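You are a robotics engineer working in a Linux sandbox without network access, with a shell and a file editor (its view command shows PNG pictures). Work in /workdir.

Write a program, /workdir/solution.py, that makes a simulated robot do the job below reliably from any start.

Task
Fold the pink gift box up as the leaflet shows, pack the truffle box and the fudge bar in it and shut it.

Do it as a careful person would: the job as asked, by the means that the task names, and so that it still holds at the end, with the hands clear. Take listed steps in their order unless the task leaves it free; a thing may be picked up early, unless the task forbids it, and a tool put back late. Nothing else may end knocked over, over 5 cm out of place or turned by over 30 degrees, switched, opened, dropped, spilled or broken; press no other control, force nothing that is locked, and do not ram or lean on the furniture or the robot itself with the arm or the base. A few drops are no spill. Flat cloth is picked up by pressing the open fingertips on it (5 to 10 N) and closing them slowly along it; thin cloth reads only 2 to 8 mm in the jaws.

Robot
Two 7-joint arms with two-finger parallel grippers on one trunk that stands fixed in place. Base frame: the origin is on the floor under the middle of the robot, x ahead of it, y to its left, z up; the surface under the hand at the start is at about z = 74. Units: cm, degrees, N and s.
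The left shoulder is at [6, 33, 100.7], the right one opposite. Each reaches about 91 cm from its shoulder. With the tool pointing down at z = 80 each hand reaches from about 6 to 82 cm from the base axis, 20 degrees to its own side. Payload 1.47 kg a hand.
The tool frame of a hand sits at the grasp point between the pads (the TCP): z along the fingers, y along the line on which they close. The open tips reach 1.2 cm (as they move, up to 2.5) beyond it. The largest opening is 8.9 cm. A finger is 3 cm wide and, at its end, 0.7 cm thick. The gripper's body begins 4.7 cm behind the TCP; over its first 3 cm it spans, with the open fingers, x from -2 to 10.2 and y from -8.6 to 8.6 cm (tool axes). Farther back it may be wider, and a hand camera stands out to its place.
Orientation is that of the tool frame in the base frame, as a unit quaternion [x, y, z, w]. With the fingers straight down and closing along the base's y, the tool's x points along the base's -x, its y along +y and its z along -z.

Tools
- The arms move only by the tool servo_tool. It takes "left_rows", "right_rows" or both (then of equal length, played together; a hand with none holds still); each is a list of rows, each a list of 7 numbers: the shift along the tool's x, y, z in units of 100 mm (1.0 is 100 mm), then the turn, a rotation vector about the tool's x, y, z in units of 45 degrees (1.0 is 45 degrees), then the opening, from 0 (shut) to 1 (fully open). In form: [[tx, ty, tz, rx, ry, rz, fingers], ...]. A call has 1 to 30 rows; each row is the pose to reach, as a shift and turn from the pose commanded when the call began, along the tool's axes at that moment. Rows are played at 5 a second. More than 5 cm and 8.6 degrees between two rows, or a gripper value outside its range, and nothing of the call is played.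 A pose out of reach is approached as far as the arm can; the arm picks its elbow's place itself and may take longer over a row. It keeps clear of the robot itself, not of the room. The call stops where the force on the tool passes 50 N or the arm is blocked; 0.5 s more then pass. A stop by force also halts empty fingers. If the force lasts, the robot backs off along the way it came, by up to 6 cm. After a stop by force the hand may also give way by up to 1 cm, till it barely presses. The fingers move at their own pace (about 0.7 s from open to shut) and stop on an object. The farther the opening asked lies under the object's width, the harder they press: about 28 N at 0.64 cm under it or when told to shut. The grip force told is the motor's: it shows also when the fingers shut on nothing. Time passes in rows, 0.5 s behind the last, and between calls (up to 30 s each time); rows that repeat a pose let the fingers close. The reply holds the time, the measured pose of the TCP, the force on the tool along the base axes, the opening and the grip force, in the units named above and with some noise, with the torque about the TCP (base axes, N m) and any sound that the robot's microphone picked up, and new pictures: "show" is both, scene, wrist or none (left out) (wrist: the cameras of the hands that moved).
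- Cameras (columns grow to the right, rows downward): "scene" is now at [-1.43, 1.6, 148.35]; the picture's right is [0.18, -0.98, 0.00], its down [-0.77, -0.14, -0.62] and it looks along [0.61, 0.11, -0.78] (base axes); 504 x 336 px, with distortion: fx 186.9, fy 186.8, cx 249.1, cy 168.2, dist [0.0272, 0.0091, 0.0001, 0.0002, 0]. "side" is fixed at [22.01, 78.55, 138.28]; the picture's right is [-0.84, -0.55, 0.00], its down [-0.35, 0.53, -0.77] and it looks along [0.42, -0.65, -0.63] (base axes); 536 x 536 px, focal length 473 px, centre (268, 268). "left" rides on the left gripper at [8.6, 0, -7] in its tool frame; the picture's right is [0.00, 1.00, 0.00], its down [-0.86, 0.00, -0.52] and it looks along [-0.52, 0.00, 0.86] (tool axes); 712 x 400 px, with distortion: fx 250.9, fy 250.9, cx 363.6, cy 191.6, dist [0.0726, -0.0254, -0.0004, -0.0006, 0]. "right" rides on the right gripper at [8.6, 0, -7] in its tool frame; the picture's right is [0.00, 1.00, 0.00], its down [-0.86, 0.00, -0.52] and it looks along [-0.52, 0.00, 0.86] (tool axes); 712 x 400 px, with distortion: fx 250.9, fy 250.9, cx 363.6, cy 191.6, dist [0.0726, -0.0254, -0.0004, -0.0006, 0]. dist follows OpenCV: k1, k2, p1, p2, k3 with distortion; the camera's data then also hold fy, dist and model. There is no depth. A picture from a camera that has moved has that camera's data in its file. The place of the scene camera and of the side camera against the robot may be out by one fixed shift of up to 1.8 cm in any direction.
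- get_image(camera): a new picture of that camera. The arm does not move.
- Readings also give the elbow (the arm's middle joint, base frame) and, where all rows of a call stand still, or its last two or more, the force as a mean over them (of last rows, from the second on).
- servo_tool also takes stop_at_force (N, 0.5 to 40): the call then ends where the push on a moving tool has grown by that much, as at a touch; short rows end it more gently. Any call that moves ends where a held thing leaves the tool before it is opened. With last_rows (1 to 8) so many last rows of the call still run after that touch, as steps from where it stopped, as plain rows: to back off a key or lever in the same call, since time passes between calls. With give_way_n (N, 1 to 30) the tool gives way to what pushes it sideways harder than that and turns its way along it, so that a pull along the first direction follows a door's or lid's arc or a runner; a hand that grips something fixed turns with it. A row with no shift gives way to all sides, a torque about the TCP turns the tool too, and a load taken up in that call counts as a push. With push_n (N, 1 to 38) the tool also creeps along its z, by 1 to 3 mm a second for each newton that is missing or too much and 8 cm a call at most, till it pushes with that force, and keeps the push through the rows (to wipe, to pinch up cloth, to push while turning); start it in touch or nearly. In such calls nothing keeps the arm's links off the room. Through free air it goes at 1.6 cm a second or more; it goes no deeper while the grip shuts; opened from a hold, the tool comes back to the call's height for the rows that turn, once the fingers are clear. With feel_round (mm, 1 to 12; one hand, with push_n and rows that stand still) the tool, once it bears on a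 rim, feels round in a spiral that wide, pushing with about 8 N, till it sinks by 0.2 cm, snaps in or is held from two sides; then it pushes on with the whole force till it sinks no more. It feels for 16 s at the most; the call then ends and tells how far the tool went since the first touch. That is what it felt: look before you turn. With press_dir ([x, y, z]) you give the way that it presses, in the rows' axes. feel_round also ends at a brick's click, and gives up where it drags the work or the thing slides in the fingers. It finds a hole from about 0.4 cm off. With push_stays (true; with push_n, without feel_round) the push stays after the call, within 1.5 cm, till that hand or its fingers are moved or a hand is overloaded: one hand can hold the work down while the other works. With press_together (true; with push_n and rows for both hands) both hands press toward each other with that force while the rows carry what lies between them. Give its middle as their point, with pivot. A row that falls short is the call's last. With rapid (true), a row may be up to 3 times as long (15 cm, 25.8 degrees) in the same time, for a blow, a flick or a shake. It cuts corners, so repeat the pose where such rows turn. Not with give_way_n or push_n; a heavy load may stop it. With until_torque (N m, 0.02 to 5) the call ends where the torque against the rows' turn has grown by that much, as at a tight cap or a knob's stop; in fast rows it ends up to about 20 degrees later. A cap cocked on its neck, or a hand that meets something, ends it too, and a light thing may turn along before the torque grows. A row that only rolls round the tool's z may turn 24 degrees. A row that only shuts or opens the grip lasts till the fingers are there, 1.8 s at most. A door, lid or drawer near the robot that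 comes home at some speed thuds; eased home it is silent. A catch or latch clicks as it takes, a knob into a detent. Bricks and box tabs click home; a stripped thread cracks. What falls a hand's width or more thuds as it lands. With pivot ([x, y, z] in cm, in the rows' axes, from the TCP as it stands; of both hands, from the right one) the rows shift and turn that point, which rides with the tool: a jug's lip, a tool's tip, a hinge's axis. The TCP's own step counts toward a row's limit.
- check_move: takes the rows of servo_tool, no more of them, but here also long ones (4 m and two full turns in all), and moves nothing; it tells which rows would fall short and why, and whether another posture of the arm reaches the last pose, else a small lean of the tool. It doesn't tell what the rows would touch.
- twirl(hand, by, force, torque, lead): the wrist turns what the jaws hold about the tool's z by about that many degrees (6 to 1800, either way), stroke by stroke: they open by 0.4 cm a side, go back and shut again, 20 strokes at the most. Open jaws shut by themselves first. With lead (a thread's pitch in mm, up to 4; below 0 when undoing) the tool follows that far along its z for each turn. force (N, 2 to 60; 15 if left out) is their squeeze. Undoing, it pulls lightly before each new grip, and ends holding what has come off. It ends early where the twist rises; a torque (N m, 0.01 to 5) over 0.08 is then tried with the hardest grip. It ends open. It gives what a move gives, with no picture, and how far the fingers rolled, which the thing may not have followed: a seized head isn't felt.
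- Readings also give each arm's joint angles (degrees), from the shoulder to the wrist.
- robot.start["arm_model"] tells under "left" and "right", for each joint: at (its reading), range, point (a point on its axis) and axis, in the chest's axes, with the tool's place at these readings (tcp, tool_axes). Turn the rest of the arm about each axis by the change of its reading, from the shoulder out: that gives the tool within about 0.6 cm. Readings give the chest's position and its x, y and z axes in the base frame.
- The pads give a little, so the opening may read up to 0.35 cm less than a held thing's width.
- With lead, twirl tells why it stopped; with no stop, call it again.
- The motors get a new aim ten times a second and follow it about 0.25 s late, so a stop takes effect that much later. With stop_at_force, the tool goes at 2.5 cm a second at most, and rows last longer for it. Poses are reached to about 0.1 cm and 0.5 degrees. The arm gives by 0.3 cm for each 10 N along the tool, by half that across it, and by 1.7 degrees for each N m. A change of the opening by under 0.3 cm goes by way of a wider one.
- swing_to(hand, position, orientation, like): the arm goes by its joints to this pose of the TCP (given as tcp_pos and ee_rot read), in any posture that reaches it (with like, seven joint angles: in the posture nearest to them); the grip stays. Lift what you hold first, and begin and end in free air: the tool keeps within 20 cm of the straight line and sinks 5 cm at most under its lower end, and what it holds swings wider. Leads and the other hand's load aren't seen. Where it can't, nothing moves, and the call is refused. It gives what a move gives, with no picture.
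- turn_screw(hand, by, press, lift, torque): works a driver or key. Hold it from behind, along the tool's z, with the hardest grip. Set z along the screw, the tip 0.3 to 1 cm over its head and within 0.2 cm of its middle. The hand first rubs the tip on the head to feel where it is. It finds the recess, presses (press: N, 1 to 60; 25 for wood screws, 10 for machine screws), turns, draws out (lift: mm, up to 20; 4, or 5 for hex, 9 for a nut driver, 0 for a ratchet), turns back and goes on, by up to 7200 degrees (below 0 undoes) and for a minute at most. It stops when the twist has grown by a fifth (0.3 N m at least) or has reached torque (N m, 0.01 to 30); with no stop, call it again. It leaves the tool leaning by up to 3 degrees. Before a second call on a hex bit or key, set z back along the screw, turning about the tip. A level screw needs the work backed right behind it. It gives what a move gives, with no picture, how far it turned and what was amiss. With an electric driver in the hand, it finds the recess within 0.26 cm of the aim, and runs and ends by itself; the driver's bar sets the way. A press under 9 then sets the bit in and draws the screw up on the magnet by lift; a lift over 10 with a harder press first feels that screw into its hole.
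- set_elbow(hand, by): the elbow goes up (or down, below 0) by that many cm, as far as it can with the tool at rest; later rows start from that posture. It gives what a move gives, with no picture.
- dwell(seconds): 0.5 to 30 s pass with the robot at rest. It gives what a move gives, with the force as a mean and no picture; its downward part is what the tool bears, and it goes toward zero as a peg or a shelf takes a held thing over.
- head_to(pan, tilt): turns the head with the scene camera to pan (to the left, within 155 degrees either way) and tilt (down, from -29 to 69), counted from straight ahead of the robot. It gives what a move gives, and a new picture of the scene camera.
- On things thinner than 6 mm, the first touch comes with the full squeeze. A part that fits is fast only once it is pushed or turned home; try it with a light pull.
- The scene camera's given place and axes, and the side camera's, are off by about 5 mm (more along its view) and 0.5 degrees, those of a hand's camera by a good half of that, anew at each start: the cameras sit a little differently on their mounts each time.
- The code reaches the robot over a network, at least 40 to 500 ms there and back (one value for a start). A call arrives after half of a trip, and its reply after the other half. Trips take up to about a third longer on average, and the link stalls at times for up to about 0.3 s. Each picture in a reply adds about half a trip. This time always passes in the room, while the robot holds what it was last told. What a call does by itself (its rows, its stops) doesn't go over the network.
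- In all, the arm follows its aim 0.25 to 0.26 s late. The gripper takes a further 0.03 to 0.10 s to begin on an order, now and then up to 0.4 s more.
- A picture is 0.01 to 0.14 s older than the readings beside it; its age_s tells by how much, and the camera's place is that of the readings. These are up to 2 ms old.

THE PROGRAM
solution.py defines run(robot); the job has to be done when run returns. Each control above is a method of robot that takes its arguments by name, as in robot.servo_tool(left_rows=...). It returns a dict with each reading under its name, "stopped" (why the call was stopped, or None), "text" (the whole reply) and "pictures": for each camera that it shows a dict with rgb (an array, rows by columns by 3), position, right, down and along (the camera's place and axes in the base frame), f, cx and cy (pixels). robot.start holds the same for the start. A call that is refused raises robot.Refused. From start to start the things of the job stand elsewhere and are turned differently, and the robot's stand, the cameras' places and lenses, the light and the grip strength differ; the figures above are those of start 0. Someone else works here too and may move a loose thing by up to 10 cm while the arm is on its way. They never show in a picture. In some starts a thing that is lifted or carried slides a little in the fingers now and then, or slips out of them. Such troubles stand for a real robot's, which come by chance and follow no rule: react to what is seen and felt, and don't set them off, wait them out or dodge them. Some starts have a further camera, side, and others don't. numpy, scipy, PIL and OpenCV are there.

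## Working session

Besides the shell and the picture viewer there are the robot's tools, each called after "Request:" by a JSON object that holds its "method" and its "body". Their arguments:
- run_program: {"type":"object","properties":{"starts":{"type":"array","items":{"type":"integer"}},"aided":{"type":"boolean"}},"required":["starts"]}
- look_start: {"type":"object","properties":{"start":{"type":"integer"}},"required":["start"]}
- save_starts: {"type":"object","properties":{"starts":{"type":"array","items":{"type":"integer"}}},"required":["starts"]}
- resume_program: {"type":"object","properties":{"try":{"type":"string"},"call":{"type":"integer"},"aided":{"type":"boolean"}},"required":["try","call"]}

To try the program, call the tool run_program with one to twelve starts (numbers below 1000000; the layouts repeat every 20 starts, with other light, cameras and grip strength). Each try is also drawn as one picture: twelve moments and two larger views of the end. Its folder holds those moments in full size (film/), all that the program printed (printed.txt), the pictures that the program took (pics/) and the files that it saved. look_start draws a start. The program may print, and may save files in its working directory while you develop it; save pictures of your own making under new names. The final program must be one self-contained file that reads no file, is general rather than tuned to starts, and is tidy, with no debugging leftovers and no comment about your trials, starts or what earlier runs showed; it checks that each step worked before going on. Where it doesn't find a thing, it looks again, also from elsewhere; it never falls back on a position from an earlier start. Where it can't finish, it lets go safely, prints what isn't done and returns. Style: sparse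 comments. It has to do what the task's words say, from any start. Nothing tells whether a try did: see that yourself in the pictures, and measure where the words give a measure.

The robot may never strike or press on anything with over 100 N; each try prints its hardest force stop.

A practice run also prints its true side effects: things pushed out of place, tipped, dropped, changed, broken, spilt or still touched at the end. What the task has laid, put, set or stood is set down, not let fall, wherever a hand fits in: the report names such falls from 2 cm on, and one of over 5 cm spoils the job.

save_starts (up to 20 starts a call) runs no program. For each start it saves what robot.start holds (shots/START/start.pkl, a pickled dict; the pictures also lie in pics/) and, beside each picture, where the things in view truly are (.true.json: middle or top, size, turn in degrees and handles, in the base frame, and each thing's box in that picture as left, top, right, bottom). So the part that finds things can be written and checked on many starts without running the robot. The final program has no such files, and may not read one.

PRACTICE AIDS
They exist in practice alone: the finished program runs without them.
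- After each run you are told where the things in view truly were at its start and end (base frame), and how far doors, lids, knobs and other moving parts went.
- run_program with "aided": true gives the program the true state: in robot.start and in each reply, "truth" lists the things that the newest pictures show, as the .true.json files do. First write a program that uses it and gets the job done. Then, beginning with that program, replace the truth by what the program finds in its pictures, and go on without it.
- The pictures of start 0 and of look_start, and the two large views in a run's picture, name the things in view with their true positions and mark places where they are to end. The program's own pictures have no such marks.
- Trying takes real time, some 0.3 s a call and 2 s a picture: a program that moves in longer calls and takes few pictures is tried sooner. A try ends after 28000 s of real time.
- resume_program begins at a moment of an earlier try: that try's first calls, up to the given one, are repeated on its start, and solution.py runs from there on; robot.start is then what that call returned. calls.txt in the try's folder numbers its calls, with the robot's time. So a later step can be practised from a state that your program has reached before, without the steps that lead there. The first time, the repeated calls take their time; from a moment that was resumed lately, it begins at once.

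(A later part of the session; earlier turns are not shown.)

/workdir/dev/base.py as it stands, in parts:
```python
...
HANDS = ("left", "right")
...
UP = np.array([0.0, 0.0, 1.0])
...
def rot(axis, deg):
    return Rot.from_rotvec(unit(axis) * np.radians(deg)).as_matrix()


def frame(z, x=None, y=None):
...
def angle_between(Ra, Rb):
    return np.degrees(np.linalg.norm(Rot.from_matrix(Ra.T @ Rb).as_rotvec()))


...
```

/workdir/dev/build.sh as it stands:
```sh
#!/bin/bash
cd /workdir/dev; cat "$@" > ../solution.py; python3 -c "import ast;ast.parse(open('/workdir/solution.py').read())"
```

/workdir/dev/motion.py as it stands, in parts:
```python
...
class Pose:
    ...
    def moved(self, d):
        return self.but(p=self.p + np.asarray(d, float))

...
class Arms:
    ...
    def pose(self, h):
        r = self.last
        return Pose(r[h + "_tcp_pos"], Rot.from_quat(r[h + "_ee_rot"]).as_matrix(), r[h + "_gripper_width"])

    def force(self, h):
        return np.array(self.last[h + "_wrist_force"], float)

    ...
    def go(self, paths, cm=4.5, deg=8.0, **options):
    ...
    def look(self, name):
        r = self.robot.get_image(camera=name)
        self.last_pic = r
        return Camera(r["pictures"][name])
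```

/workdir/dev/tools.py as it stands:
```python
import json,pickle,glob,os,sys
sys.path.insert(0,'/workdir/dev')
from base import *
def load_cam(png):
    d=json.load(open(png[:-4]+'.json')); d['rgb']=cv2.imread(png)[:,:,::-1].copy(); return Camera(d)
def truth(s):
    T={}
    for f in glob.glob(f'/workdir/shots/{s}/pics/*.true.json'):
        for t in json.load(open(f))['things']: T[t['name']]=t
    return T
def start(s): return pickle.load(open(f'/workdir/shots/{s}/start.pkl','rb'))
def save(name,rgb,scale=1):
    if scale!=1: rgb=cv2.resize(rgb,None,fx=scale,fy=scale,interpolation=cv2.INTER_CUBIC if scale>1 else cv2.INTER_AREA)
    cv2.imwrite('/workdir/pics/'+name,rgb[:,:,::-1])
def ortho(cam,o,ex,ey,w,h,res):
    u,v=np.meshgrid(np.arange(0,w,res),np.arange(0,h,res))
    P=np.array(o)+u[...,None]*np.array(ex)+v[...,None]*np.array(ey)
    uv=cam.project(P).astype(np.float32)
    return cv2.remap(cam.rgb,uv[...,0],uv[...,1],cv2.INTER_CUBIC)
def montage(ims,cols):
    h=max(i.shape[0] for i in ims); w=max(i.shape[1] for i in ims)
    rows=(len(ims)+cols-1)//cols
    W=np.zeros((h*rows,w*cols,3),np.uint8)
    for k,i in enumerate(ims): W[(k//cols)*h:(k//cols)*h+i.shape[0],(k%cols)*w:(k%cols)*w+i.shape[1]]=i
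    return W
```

```bash
cd /workdir/runs/002_start12; ls . pics film; cat calls.txt | head -30; cut -c1-300 printed.txt | head -40; cd /workdir/dev; python3 - <<'E'
from tools import *
fs=sorted(glob.glob('/workdir/runs/002_start12/pics/*_left.png'))
print(fs)
ims=[cv2.imread(f)[::-1,::-1,::-1] for f in fs[1:6]]
save('leaf.png',montage(ims,2),1.4)
E
```

```text
.:
calls.txt
film
film.png
pics
printed.txt
solution.py

film:
00_0s.png
01_7s.png
02_7s.png
03_13s.png
04_13s.png
05_18s.png
06_18s.png
07_24s.png
08_24s.png
09_29s.png
10_29s.png
11_32s.png

pics:
000_left.json
000_left.png
000_right.json
000_right.png
000_scene.json
000_scene.png
000_side.json
000_side.png
002_left.json
002_left.png
004_left.json
004_left.png
007_left.json
007_left.png
009_left.json
009_left.png
012_left.json
012_left.png
016_left.json
016_left.png
018_left.json
018_left.png
020_left.json
020_left.png
023_left.json
023_left.png
026_left.json
026_left.png
028_left.json
028_left.png
029_side.json
029_side.png
1 2.1 s servo_tool
2 2.4 s get_image
3 4.2 s servo_tool
4 4.5 s get_image
5 7.2 s servo_tool
6 7.5 s get_image
7 9.8 s servo_tool
8 10.1 s get_image
9 12.9 s servo_tool
10 13.2 s get_image
11 16.3 s servo_tool
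12 18.3 s servo_tool
13 18.6 s get_image
14 21.1 s servo_tool
15 21.4 s get_image
16 23.2 s servo_tool
17 23.5 s get_image
18 26.0 s servo_tool
19 26.3 s get_image
20 28.9 s servo_tool
21 29.3 s get_image
22 31.0 s servo_tool
23 31.3 s get_image
24 31.8 s get_image
dict_keys(['stopped', 'text', 't', 'left_tcp_pos', 'left_ee_rot', 'left_wrist_force', 'left_moment', 'left_gripper_width', 'left_finger_force', 'left_joint angles', 'left_elbow', 'right_tcp_pos', 'right_ee_rot', 'right_wrist_force', 'right_moment', 'right_gripper_width', 'right_finger_force', 'right
t: 2.1
left_tcp_pos: [68.04, 21.03, 105.85]
left_ee_rot: [0.0, 0.966, 0.002, 0.257]
left_wrist_force: [-0.2, 0.8, 0.0]
left_moment: [-0.01, 0.02, -0.02]
left_gripper_width: 8.89
left_finger_force: 0.1
left_joint angles: [31.0, 9.6, -19.9, 102.1, -4.6, 39.8, -165.0]
left_elbow: [15.16, 29.3, 128.93]
right_tcp_pos: [43.18, -16.68, 100.04]
right_ee_rot: [0.0, 1.0, 0.0, 0.0]
right_wrist_force: [0.9, -0.2, -0.5]
right_moment: [-0.02, -0.02, 0.02]
right_gripper_width: 8.9
right_finger_force: 0.1
right_joint angles: [82.8, -23.0, -51.7, 124.8, -18.9, 71.0, -140.2]
right_elbow: [8.88, -41.7, 129.02]
left joints allow a turn about the tool's z of: [10.0, -360.0]
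chest position: [0.02, 0.0, 100.71]
chest axes: [[1.0, 0.0, 0.0], [0.0, 1.0, 0.0], [0.0, 0.0, 1.0]]
head pan, tilt: [-4.4, 59.3]
{'stopped': None, 't': 2.1, 'left_tcp_pos': [68.04, 21.03, 105.85], 'left_ee_rot': [0.0, 0.966, 0.002, 0.257], 'left_wrist_force': [-0.2, 0.8, 0.0], 'left_moment': [-0.01, 0.02, -0.02], 'left_gripper_width': 8.89, 'left_finger_force': 0.1, 'left_joint angles': [31.0, 9.6, -19.9, 102.1, -4.6, 39.8, -
taken dict_keys(['stopped', 'text', 'taken', 'truth', 'pictures'])
t: 18.3
left_tcp_pos: [42.08, 23.98, 99.94]
left_ee_rot: [-0.002, 0.963, 0.0, -0.269]
left_wrist_force: [-0.1, 0.3, -0.6]
left_moment: [0.0, -0.02, 0.0]
left_gripper_width: 8.89
left_finger_force: 0.2
left_joint angles: [-4.8, 6.3, 15.9, 103.9, 4.4, 100.7, -168.7]
left_elbow: [14.39, 32.21, 129.23]
right_tcp_pos: [43.17, -16.7, 100.04]
right_ee_rot: [0.0, 1.0, 0.0, 0.0]
right_wrist_force: [-0.8, -0.2, -0.6]
right_moment: [0.0, -0.01, -0.02]
right_gripper_width: 8.9
right_finger_force: 0.1
right_joint angles: [82.8, -23.0, -51.6, 124.8, -18.9, 71.0, -140.2]
['/workdir/runs/002_start12/pics/000_left.png', '/workdir/runs/002_start12/pics/002_left.png', '/workdir/runs/002_start12/pics/004_left.png', '/workdir/runs/002_start12/pics/007_left.png', '/workdir/runs/002_start12/pics/009_left.png', '/workdir/runs/002_start12/pics/012_left.png', '/workdir/runs/002_start12/pics/016_left.png', '/workdir/runs/002_start12/pics/018_left.png', '/workdir/runs/002_start12/pics/020_left.png', '/workdir/runs/002_start12/pics/023_left.png', '/workdir/runs/002_start12/pics/026_left.png', '/workdir/runs/002_start12/pics/028_left.png']
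```

View /workdir/pics/leaf.png

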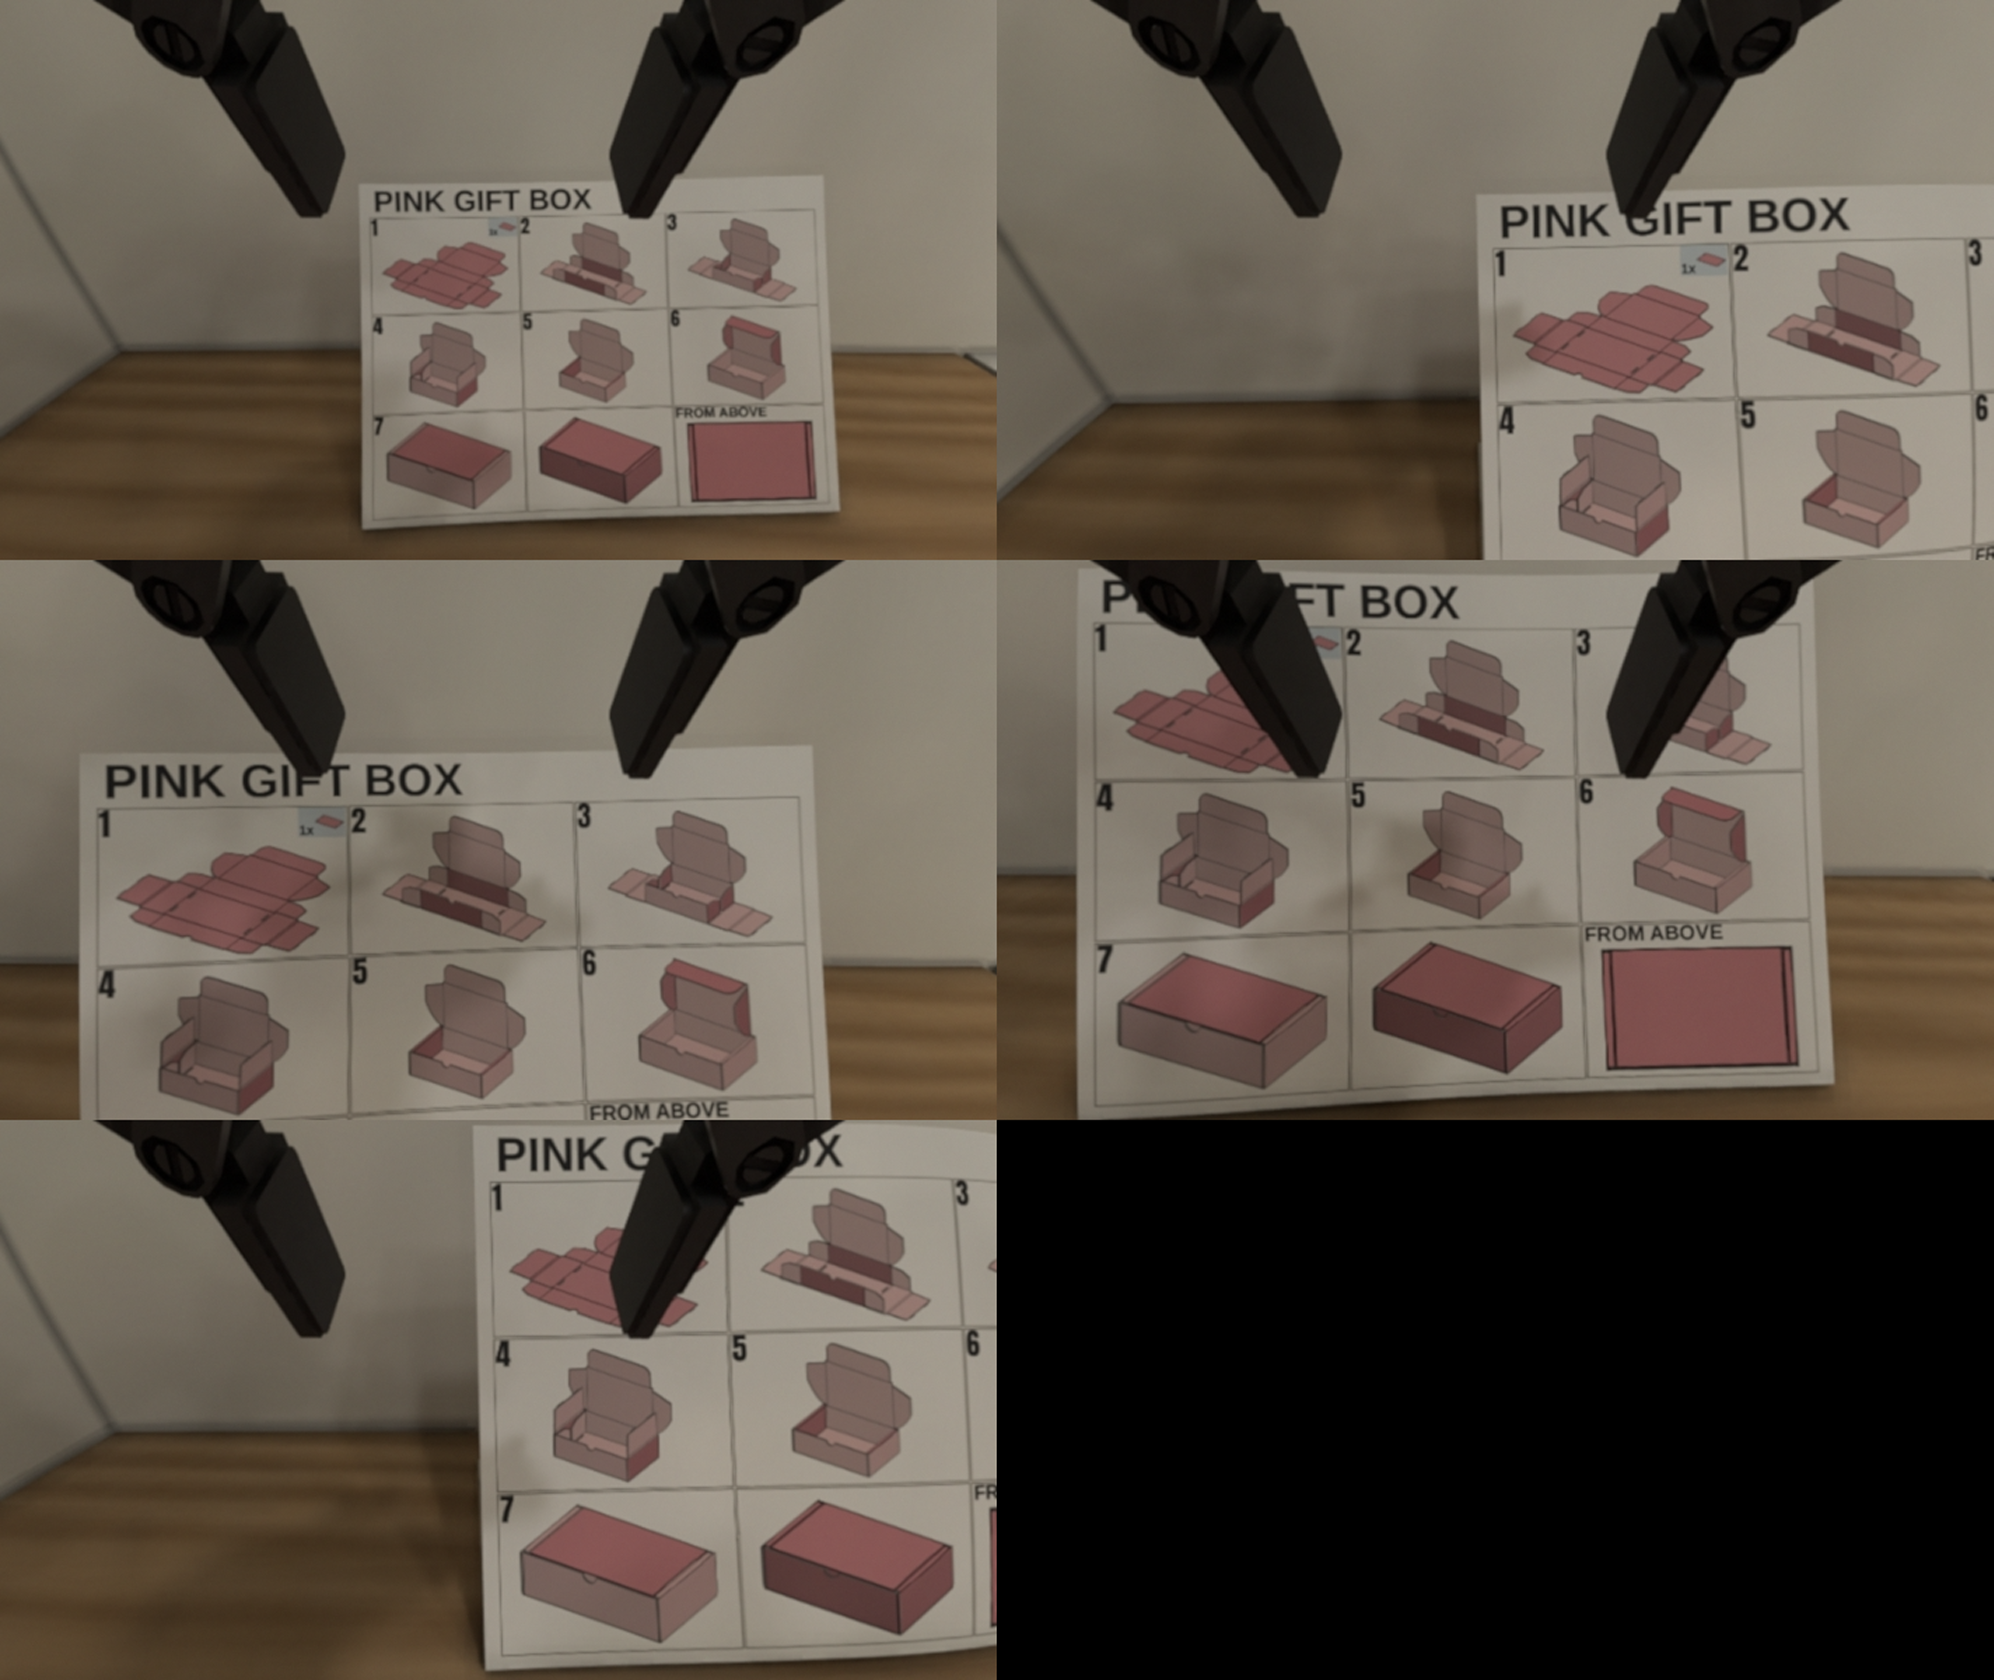

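```bash
cd /workdir/dev; python3 - <<'E'
from tools import *
d='/workdir/runs/002_start12/pics/'
c=np.array([43.0,17.3,74.3]); a=np.radians(8.0)
ex=np.array([np.cos(a),np.sin(a),0]); ey=np.array([-np.sin(a),np.cos(a),0])
ims=[]
for f in ['016','018','020','023','026']:
    cam=load_cam(d+f+'_left.png')
    ims.append(ortho(cam,c-26*ex+34*ey,ex,-ey,52,50,0.05))
im=ims[0].copy()
for x in range(-25,26,5):
    cv2.line(im,(int((x+26)/.05),0),(int((x+26)/.05),12),(255,255,0),1); cv2.putText(im,str(x),(int((x+26)/.05),25),0,.5,(255,255,0),1)
for y in range(-15,34,5):
    cv2.line(im,(0,int((34-y)/.05)),(12,int((34-y)/.05)),(255,255,0),1); cv2.putText(im,str(y),(14,int((34-y)/.05)),0,.5,(255,255,0),1)
save('blank0.png',montage([im,ims[1]],2))
save('fing.png',montage([cv2.imread(d+'028_left.png')[:,:,::-1],cv2.imread(d+'029_side.png')[:,:,::-1]],2))
E
```

```text
(no output)
```

View /workdir/pics/blank0.png

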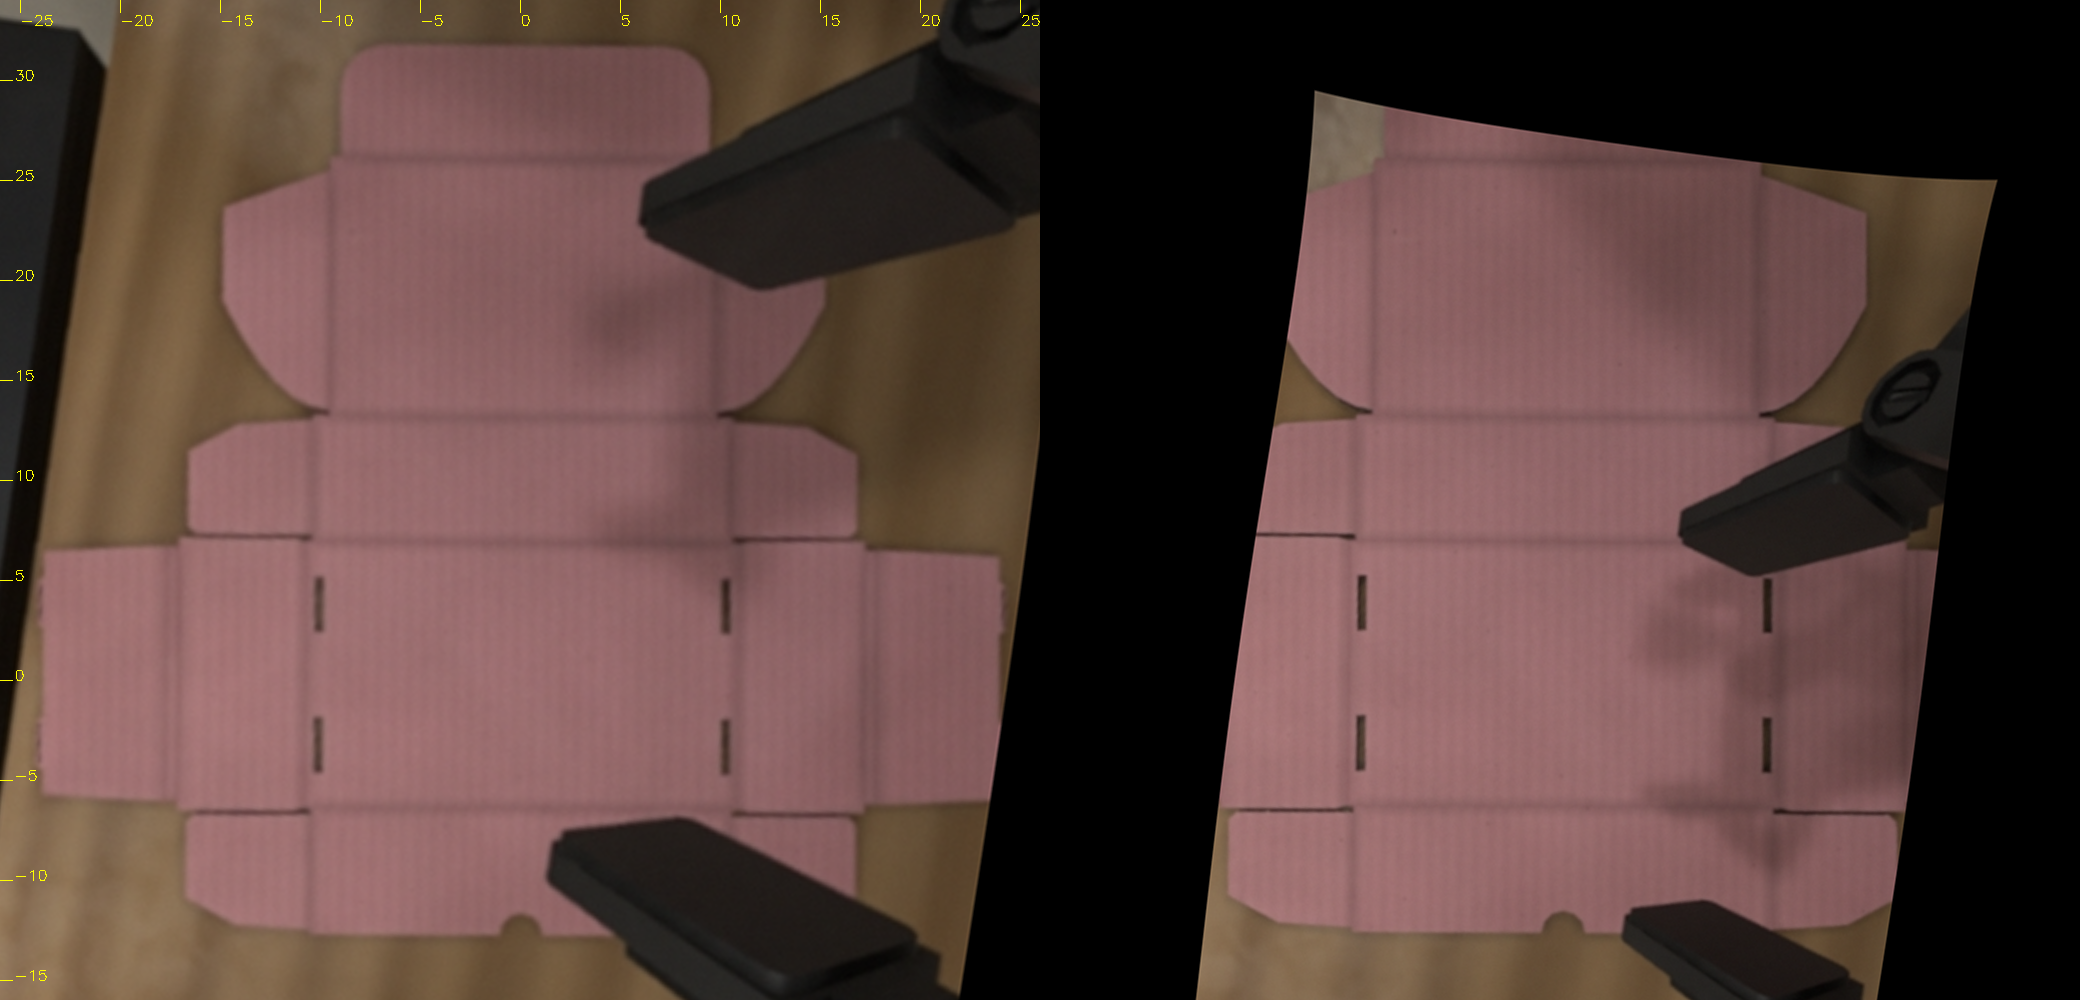

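View /workdir/pics/fing.png

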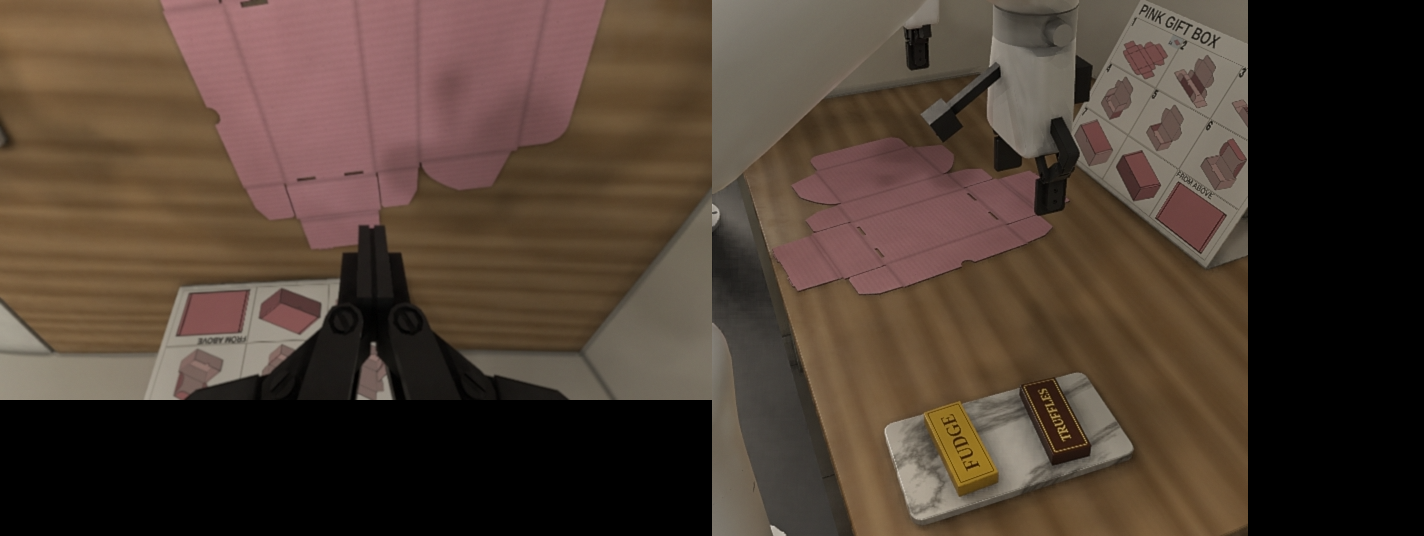

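```bash
cd /workdir/dev && cat > aid.py <<'E'


SHORT = {"front wall": "F", "back wall": "B", "right outer wall": "Ro", "left outer wall": "Lo", "right wall top": "Rt",
         "left wall top": "Lt", "right inner wall": "Ri", "left inner wall": "Li", "right front ear": "RFe",
         "left front ear": "LFe", "right back ear": "RBe", "left back ear": "LBe", "lid": "Lid", "tuck flap": "Tk",
         "right lid wing": "Rw", "left lid wing": "Lw"}


def things(r):
    t = r.get("truth") or []
    if isinstance(t, dict):
        t = t["things"]
    return {x["name"]: x for x in t}


def say(A, tag, cams=(), hands=HANDS, box=None):
    T = {}
    for c in cams:
        A.look(c)
        T.update(things(A.last_pic))
    s = " ".join("%s=%.0f" % (v, T["pink gift box " + k]["now"]) for k, v in SHORT.items() if "pink gift box " + k in T)
    b = T.get("pink gift box")
    if b:
        s += " box%s y%s t%s" % (b["centre"], b["yaw"], b["tilt"])
    o = ""
    for h in hands:
        q = A.pose(h)
        f = A.force(h)
        e = q.p - A.aim[h].p
        p = q.p + q.R[:, 2] * reach(q.w)
        if box is not None:
            f, e, p = box.R.T @ f, box.R.T @ e, box.local(p)
        o += " %s tip%s f%s e%s a%.1f" % (h[0], np.round(p, 2).tolist(), np.round(f, 1).tolist(), np.round(e, 2).tolist(),
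                                          angle_between(q.R, A.aim[h].R))
    snd = [l for l in A.last["text"].split("\n") if "sound" in l or "heard" in l]
    print(tag, "|", o, "|", s, A.last["stopped"] or "", *snd)
    return T


def true_box(A, cams=("left", "scene")):
    b = things(A.robot.start).get("pink gift box")
    for c in cams:
        if b is None:
            A.look(c)
            b = things(A.last_pic).get("pink gift box")
    return Box(b["centre"][0], b["centre"][1], 74.0, b["yaw"])
E
cat > box.py <<'E'


def reach(w):
    return float(np.interp(w, [0, 2, 4, 6, 7.5, 8.9], [2.5, 2.48, 2.35, 2.05, 1.7, 1.2]))


class Box:
    def __init__(self, x, y, z, yaw):
        self.o, self.yaw, self.R = np.array([x, y, z], float), float(yaw), rot(UP, yaw)

    def at(self, p):
        return self.o + np.asarray(p, float) @ self.R.T

    def local(self, p):
        return (np.asarray(p, float) - self.o) @ self.R

    def tip(self, p, R, w=0.0):
        R = self.R @ R
        return Pose(self.at(p) - R[:, 2] * reach(w), R, w)
E
cat > e2.py <<'E'


def run(robot):
    A = Arms(robot)
    B = true_box(A)
    RL = frame([0, 0, -1], x=[0, -1, 0])
    RH = frame([-0.42, 0, -0.9], x=[0, -1, 0])
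    A.go({"left": B.tip([-5, -15, 10], RL), "right": B.tip([5, 1, 10], RH)})
    A.go({"left": B.tip([-5, -15, 1], RL), "right": B.tip([5, 1, 1.5], RH)})
    say(A, "over", box=B)
    A.go({"left": B.tip([-5, -15, -1], RL)}, cm=0.15, stop_at_force=3)
    say(A, "table", box=B)
    print(A.last["text"][:300])
    z0 = B.local(A.pose("left").p)[2] - 2.5
    A.go({"left": B.tip([-5, -15, z0 + 0.1], RL)})
    A.go({"right": B.tip([5, 1, -1], RH)}, cm=0.15, stop_at_force=5)
    say(A, "card", box=B)
    A.go({"right": A.aim["right"].moved([0, 0, -0.4])}, cm=0.15)
    say(A, "hold", box=B)
    A.go({"left": B.tip([-5, -13, z0 + 0.1], RL)}, cm=0.1, stop_at_force=4)
    say(A, "edge", ["left"], box=B)
    v0 = B.local(A.pose("left").p)[1] + 0.1
    for a in (3, 6, 10, 15, 20, 30, 40):
        r = np.radians(a)
        A.go({"left": B.tip([-5, v0 + 6.3 * (1 - np.cos(r)), z0 + 0.1 + 6.3 * np.sin(r)], RL)}, cm=0.3)
        say(A, "arc %d" % a, ["left"], ["left"], box=B)
    A.look("side")
    for v in (-12, -10.5, -8.3, -15, -7, -15, -6, -15, -5, -15):
        A.go({"left": [B.tip([-5, v, 3.8], RL)] * 4}, cm=0.5)
        say(A, "push %.1f" % v, ["left"], ["left"], box=B)
    A.last = robot.dwell(seconds=20)
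    say(A, "later", ["left", "side"], box=B)
E
./build.sh base.py motion.py box.py aid.py e2.py
```

```text
(no output)
```

Request:
{"method": "run_program", "body": {"starts": [7], "aided": true}}

```text
start 7: the program ran to its end; ended at 85 s after 46 calls; force stops 0; side effects: gift is still touched; picture: runs/003_start7/film.png
truly, at the start (base frame, cm): pink gift box middle [48.2, 17.1, 74.1], turned -87.0 degrees; truffle box middle [61.8, -11.3, 76.1], turned 131.0 degrees; pink gift box inside top [48.6, 17.2, 74.3], turned -87.0 degrees; fudge bar middle [54.0, -19.0, 76.1], turned 138.0 degrees; pink gift box left front ear middle [37.7, 30.0, 74.1], turned to -0.0 degrees (shut 90.0, open 0.0); pink gift box left outer wall middle [47.4, 31.1, 74.1], turned to 0.0 degrees (shut 90.0, open 0.0); pink gift box right inner wall middle [49.5, -3.7, 74.1], turned to 0.0 degrees (shut 90.0, open 0.0); pink gift box left wall top middle [47.2, 34.6, 74.1], turned to 0.0 degrees (shut 90.0, open 0.0); marble slab middle [57.9, -15.2, 74.6], turned 135.0 degrees; pink gift box front wall middle [38.4, 16.6, 74.1], turned to 0.0 degrees (shut 90.0, open 0.0); pink gift box left inner wall middle [47.0, 38.0, 74.1], turned to 0.0 degrees (shut 90.0, open 0.0); pink gift box right wall top middle [49.3, -0.3, 74.1], turned to 0.0 degrees (shut 90.0, open 0.0); pink gift box left back ear middle [57.1, 31.2, 74.1], turned to 0.0 degrees (shut 90.0, open 0.0); pink gift box right front ear middle [39.4, 3.1, 74.1], turned to -0.0 degrees (shut 90.0, open 0.0); pink gift box right outer wall middle [49.0, 3.2, 74.1], turned to 0.0 degrees (shut 90.0, open 0.0); pink gift box back wall middle [58.0, 17.7, 74.1], turned to -0.0 degrees (shut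 90.0, open 0.0)
truly, at the end (base frame, cm): pink gift box middle [48.9, 17.1, 74.1], turned -88.0 degrees; truffle box middle [61.8, -11.3, 76.1], turned 131.0 degrees; pink gift box inside top [49.3, 17.1, 74.3], turned -88.0 degrees; fudge bar middle [54.0, -19.0, 76.1], turned 138.0 degrees; pink gift box right outer wall middle [49.3, 3.1, 74.1], turned to 0.0 degrees (shut 90.0, open 0.0); pink gift box front wall middle [39.1, 16.8, 74.2], turned to 0.0 degrees (shut 90.0, open 0.0); pink gift box back wall middle [58.7, 17.4, 74.1], turned to 0.0 degrees (shut 90.0, open 0.0); pink gift box right wall top middle [49.4, -0.3, 74.1], turned to -0.0 degrees (shut 90.0, open 0.0); pink gift box right back ear middle [59.0, 4.0, 74.2], turned to 0.0 degrees (shut 90.0, open 0.0); pink gift box left front ear middle [38.8, 30.3, 74.2], turned to -0.0 degrees (shut 90.0, open 0.0); pink gift box right front ear middle [39.6, 3.4, 74.2], turned to 0.0 degrees (shut 90.0, open 0.0); pink gift box right inner wall middle [49.5, -3.8, 74.1], turned to -0.0 degrees (shut 90.0, open 0.0); pink gift box left outer wall middle [48.4, 31.1, 74.1], turned to 0.0 degrees (shut 90.0, open 0.0); pink gift box lid middle [68.3, 17.8, 74.1], turned to -0.0 degrees (shut 90.0, open 0.0); pink gift box right lid wing middle [68.9, 5.7, 74.2], turned to 0.0 degrees (shut 90.0, open 0.0); pink gift box left wall top middle [48.3, 34.6, 74.1], turned to -0.0 degrees (shut 90.0, open 0.0)
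truly, parts that move: pink gift box left front ear turns from 90 (shut) to 0 (open) degrees: -0 at the start, -0 to -0 on the way, -0 at the end; pink gift box left outer wall turns from 90 (shut) to 0 (open) degrees: 0 at the start, 0 to 0 on the way, 0 at the end; pink gift box right inner wall turns from 90 (shut) to 0 (open) degrees: 0 at the start, 0 to 0 on the way, -0 at the end; pink gift box left wall top turns from 90 (shut) to 0 (open) degrees: 0 at the start, 0 to 0 on the way, -0 at the end; pink gift box front wall turns from 90 (shut) to 0 (open) degrees: 0 at the start, 0 to 0 on the way, 0 at the end; pink gift box left inner wall turns from 90 (shut) to 0 (open) degrees: 0 at the start, 0 to 0 on the way, -0 at the end; pink gift box right wall top turns from 90 (shut) to 0 (open) degrees: 0 at the start, 0 to 0 on the way, -0 at the end; pink gift box left back ear turns from 90 (shut) to 0 (open) degrees: 0 at the start, 0 to 0 on the way, 0 at the end
=0 box[48.9, 17.1, 74.1] y-88.0 t0 
arc 30 |  l tip[-4.96, -12.75, 3.19] f[-0.9, -0.5, 0.9] e[0.05, 0.01, 0.0] a0.3 | F=0 B=0 Ro=0 Lo=0 Rt=-0 Lt=-0 Ri=-0 RFe=0 LFe=0 RBe=0 Lid=-0 Rw=0 box[48.9, 17.1, 74.1] y-88.0 t0 
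arc 40 |  l tip[-4.94, -12.08, 4.11] f[-0.1, -0.2, 0.6] e[0.06, 0.05, 0.02] a0.3 | F=0 B=0 Ro=0 Lo=0 Rt=-0 Lt=-0 Ri=-0 RFe=0 LFe=0 RBe=0 Lid=-0 Rw=0 box[48.9, 17.1, 74.1] y-88.0 t0 
push -12.0 |  l tip[-4.97, -12.03, 3.91] f[-0.5, 0.0, -1.2] e[0.03, -0.03, 0.11] a0.3 | F=0 B=0 Ro=0 Lo=0 Rt=-0 Lt=-0 Ri=-0 RFe=0 LFe=0 RBe=0 Lid=-0 Rw=0 box[48.9, 17.1, 74.1] y-88.0 t0 
push -10.5 |  l tip[-4.93, -10.52, 3.8] f[-0.1, 0.4, -0.5] e[0.07, -0.02, 0.0] a0.3 | F=0 B=0 Ro=0 Lo=0 Rt=-0 Lt=-0 Ri=-0 RFe=0 LFe=0 RBe=0 Lid=-0 Rw=0 box[48.9, 17.1, 74.1] y-88.0 t0 
push -8.3 |  l tip[-4.97, -8.27, 3.83] f[-0.3, 0.3, 0.0] e[0.03, 0.04, 0.03] a0.3 | F=0 B=0 Ro=0 Lo=0 Rt=-0 Lt=-0 Ri=-0 Li=-0 RFe=0 LFe=0 RBe=0 Lid=-0 box[48.9, 17.1, 74.1] y-88.0 t0 
push -15.0 |  l tip[-4.91, -14.98, 3.81] f[0.3, -0.1, -0.2] e[0.1, 0.03, 0.01] a0.3 | F=0 B=0 Ro=0 Lo=0 Rt=-0 Lt=-0 Ri=-0 RFe=0 LFe=0 RBe=0 Lid=-0 Rw=0 box[48.9, 17.1, 74.1] y-88.0 t0 
push -7.0 |  l tip[-4.92, -7.05, 3.84] f[0.6, -0.6, 0.3] e[0.08, -0.04, 0.04] a0.3 | F=0 B=0 Ro=0 Lo=0 Rt=-0 Lt=-0 Ri=-0 Li=-0 RFe=0 LFe=0 RBe=0 Lid=-0 box[48.9, 17.1, 74.1] y-88.0 t0 
push -15.0 |  l tip[-4.91, -14.99, 3.83] f[-0.1, 0.5, 0.2] e[0.1, 0.02, 0.03] a0.3 | F=0 B=0 Ro=0 Lo=0 Rt=-0 Lt=-0 Ri=-0 RFe=0 LFe=0 RBe=0 Lid=-0 Rw=0 box[48.9, 17.1, 74.1] y-88.0 t0 
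push -6.0 |  l tip[-5.0, -6.05, 3.8] f[0.2, -1.0, -0.1] e[0.01, -0.05, 0.0] a0.3 | F=0 B=0 Ro=0 Lo=0 Rt=-0 Lt=-0 Ri=-0 Li=-0 RFe=0 LFe=0 RBe=0 LBe=0 box[48.9, 17.1, 74.1] y-88.0 t0 
push -15.0 |  l tip[-4.93, -15.07, 3.81] f[-0.5, 0.0, 0.1] e[0.07, -0.06, 0.01] a0.3 | F=0 B=0 Ro=0 Lo=0 Rt=-0 Lt=-0 Ri=-0 RFe=0 LFe=0 RBe=0 Lid=-0 Rw=0 box[48.9, 17.1, 74.1] y-88.0 t0 
push -5.0 |  l tip[-4.92, -5.09, 3.73] f[-0.3, 0.6, 0.1] e[0.09, -0.09, -0.07] a0.3 | F=0 B=0 Ro=0 Lo=0 Rt=-0 Lt=-0 Ri=-0 Li=-0 RFe=0 LFe=0 RBe=0 LBe=0 box[48.9, 17.1, 74.1] y-88.0 t0 
push -15.0 |  l tip[-5.01, -15.04, 3.79] f[0.3, -0.8, -1.3] e[-0.0, -0.04, -0.01] a0.3 | F=0 B=0 Ro=0 Lo=0 Rt=-0 Lt=-0 Ri=-0 RFe=0 LFe=0 RBe=0 Lid=-0 Rw=0 box[48.9, 17.1, 74.1] y-88.0 t0 
later |  l tip[-5.01, -15.03, 3.79] f[0.1, -0.1, -0.5] e[-0.0, -0.03, -0.01] a0.3 r tip[5.1, 1.27, 0.41] f[0.3, -0.1, 1.2] e[0.11, 0.29, 0.41] a0.6 | F=0 B=0 Ro=0 Lo=0 Rt=-0 Lt=-0 Ri=-0 RFe=0 LFe=-0 RBe=0 Lid=-0 Rw=0 box[48.9, 17.1, 74.1] y-88.0 t0
```

```bash
cd /workdir; ls dev runs; cut -c1-220 runs/003_start7/printed.txt | head -24
```

```text
dev:
aid.py
base.py
box.py
build.sh
e1.py
e2.py
motion.py
tools.py

runs:
002_start12
003_start7
over |  l tip[-4.99, -14.89, 1.05] f[0.6, 0.3, 0.9] e[0.02, 0.12, 0.05] a0.4 r tip[5.04, 0.96, 1.57] f[-0.3, -0.3, -0.1] e[0.04, -0.03, 0.07] a0.3 |  
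table |  l tip[-5.01, -15.0, -0.06] f[-0.3, -0.3, -0.2] e[0.0, 0.0, 0.0] a0.0 r tip[5.01, 0.98, 1.6] f[-0.2, -0.8, 0.1] e[0.01, -0.02, 0.1] a0.2 |  stopped in row 9 (left hand): the force on the tool changed by as much a
t: 5.8
left_tcp_pos: [32.96, 21.31, 76.44]
left_ee_rot: [-0.025, 1.0, 0.001, -0.001]
left_wrist_force: [-0.3, 0.3, -0.2]
left_moment: [0.01, 0.02, -0.01]
left_gripper_width: 0.0
left_finger_force: 23.4
left_joint angles: [36.5, -5.7, -14.0, 164.6, -4.0, 21.2, -151.0]
left_elbow: [8.77, 32.56, 130.23
card |  l tip[-5.01, -15.03, 0.06] f[0.3, 0.5, 0.3] e[-0.02, -0.03, 0.02] a0.5 r tip[5.0, 0.95, 0.39] f[0.0, -1.0, 2.6] e[0.0, 0.0, 0.0] a0.0 |  stopped in row 13 (right hand): the force on the tool changed by as much as
hold |  l tip[-5.01, -15.04, 0.07] f[-0.4, -0.2, 0.7] e[-0.02, -0.04, 0.03] a0.5 r tip[5.02, 1.04, 0.36] f[1.2, -2.5, 6.2] e[0.02, 0.08, 0.36] a0.2 |  
edge |  l tip[-5.06, -13.71, 0.03] f[1.2, 0.3, -0.5] e[0.0, 0.0, 0.0] a0.0 r tip[5.13, 1.28, 0.4] f[-0.0, -0.2, 2.4] e[0.14, 0.3, 0.4] a0.6 | F=0 B=0 Ro=0 Lo=0 Rt=-0 Lt=-0 Ri=-0 RFe=0 LFe=0 RBe=0 Lid=-0 Rw=0 box[48.9, 17
arc 3 |  l tip[-4.95, -13.61, 0.34] f[-0.3, 0.0, 1.1] e[0.05, -0.02, -0.03] a0.3 | F=0 B=0 Ro=0 Lo=0 Rt=-0 Lt=-0 Ri=-0 RFe=0 LFe=0 RBe=0 Lid=-0 Rw=0 box[48.9, 17.1, 74.1] y-88.0 t0 
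arc 6 |  l tip[-4.97, -13.57, 0.83] f[-0.2, 0.7, -0.1] e[0.03, 0.0, 0.13] a0.3 | F=0 B=0 Ro=0 Lo=0 Rt=-0 Lt=-0 Ri=-0 RFe=0 LFe=0 RBe=0 Lid=0 Rw=0 box[48.9, 17.1, 74.1] y-88.0 t0 
arc 10 |  l tip[-4.99, -13.47, 1.14] f[-0.1, 0.3, -0.4] e[0.02, 0.04, 0.01] a0.3 | F=0 B=0 Ro=0 Lo=0 Rt=-0 Lt=-0 Ri=-0 RFe=0 LFe=0 RBe=0 Lid=-0 Rw=0 box[48.9, 17.1, 74.1] y-88.0 t0 
arc 15 |  l tip[-4.98, -13.39, 1.59] f[-0.6, 0.6, -0.1] e[0.02, 0.0, -0.08] a0.3 | F=0 B=0 Ro=0 Lo=0 Rt=-0 Lt=-0 Ri=-0 RFe=0 LFe=0 RBe=0 Lid=-0 Rw=0 box[48.9, 17.1, 74.1] y-88.0 t0 
arc 20 |  l tip[-4.97, -13.22, 2.21] f[-0.6, -0.5, -0.2] e[0.03, 0.01, 0.02] a0.3 | F=0 B=0 Ro=0 Lo=0 Rt=-0 Lt=-0 Ri=-0 RFe=0 LFe=0 RBe=0 Lid=-0 Rw=0 box[48.9, 17.1, 74.1] y-88.0 t0 
arc 30 |  l tip[-4.96, -12.75, 3.19] f[-0.9, -0.5, 0.9] e[0.05, 0.01, 0.0] a0.3 | F=0 B=0 Ro=0 Lo=0 Rt=-0 Lt=-0 Ri=-0 RFe=0 LFe=0 RBe=0 Lid=-0 Rw=0 box[48.9, 17.1, 74.1] y-88.0 t0 
arc 40 |  l tip[-4.94, -12.08, 4.11] f[-0.1, -0.2, 0.6] e[0.06, 0.05, 0.02] a0.3 | F=0 B=0 Ro=0 Lo=0 Rt=-0 Lt=-0 Ri=-0 RFe=0 LFe=0 RBe=0 Lid=-0 Rw=0 box[48.9, 17.1, 74.1] y-88.0 t0 
push -12.0 |  l tip[-4.97, -12.03, 3.91] f[-0.5, 0.0, -1.2] e[0.03, -0.03, 0.11] a0.3 | F=0 B=0 Ro=0 Lo=0 Rt=-0 Lt=-0 Ri=-0 RFe=0 LFe=0 RBe=0 Lid=-0 Rw=0 box[48.9, 17.1, 74.1] y-88.0 t0 
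push -10.5 |  l tip[-4.93, -10.52, 3.8] f[-0.1, 0.4, -0.5] e[0.07, -0.02, 0.0] a0.3 | F=0 B=0 Ro=0 Lo=0 Rt=-0 Lt=-0 Ri=-0 RFe=0 LFe=0 RBe=0 Lid=-0 Rw=0 box[48.9, 17.1, 74.1] y-88.0 t0 
push -8.3 |  l tip[-4.97, -8.27, 3.83] f[-0.3, 0.3, 0.0] e[0.03, 0.04, 0.03] a0.3 | F=0 B=0 Ro=0 Lo=0 Rt=-0 Lt=-0 Ri=-0 Li=-0 RFe=0 LFe=0 RBe=0 Lid=-0 box[48.9, 17.1, 74.1] y-88.0 t0 
```

```bash
cd /workdir/dev && python3 - <<'E'
s=open('aid.py').read()
s=s.replace('''    print(tag, "|", o, "|", s, A.last["stopped"] or "", *snd)
''','''    log(tag, "|", o, "|", s, (A.last["stopped"] or "")[:60], *snd)
''')
s=s.replace('''def things(r):''','''def log(*a):
    with open("log.txt", "a") as f:
        print(*a, file=f)


def things(r):''')
s=s.replace('''if "pink gift box " + k in T)''','''if "pink gift box " + k in T and abs(T["pink gift box " + k]["now"]) >= 0.5)''')
open('aid.py','w').write(s)
E
cat > e2.py <<'E'


def run(robot):
    A = Arms(robot)
    B = true_box(A)
    RL = frame([0, 0, -1], x=[0, -1, 0])
    RH = frame([-0.42, 0, -0.9], x=[0, -1, 0])
    A.go({"left": B.tip([-5, -15, 10], RL), "right": B.tip([5, 1, 10], RH)})
    A.go({"left": B.tip([-5, -15, 0.6], RL), "right": B.tip([5, 1, 1.0], RH)})
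    A.go({"left": B.tip([-5, -15, -1], RL)}, cm=0.1, stop_at_force=3)
    say(A, "table", box=B)
    log(A.last["stopped"])
    z0 = B.local(A.pose("left").p)[2] - 2.5
    A.go({"left": B.tip([-5, -15, z0 + 0.08], RL)})
    A.go({"right": [A.aim["right"]] * 12}, push_n=28, push_stays=True, press_dir=list(A.aim["right"].R.T @ [0, 0, -1.0]))
    log(A.last["text"])
    say(A, "hold", ["right"], box=B)
    A.go({"left": B.tip([-5, -13.5, z0 + 0.08], RL)}, cm=0.05, stop_at_force=4)
    say(A, "edge", ["left"], box=B)
    v0 = B.local(A.pose("left").p)[1] + 0.25
    for a in (0, 3, 6, 10, 15, 20, 30, 40):
        r = np.radians(a)
        A.go({"left": B.tip([-5, v0 + 6.3 * (1 - np.cos(r)), z0 + 0.08 + 6.3 * np.sin(r)], RL)}, cm=0.3)
        say(A, "arc %d" % a, ["left"], box=B)
    A.look("side")
    for v in (-12, -10.5, -8.3, -15, -7, -15, -6, -15, -5, -15):
        A.go({"left": [B.tip([-5, v, 3.8], RL)] * 4}, cm=0.5)
        say(A, "push %.1f" % v, ["left"], ["left"], box=B)
    A.last = robot.dwell(seconds=20)
    say(A, "later", ["left", "side"], box=B)
E
./build.sh base.py motion.py box.py aid.py e2.py
```

```text
(no output)
```

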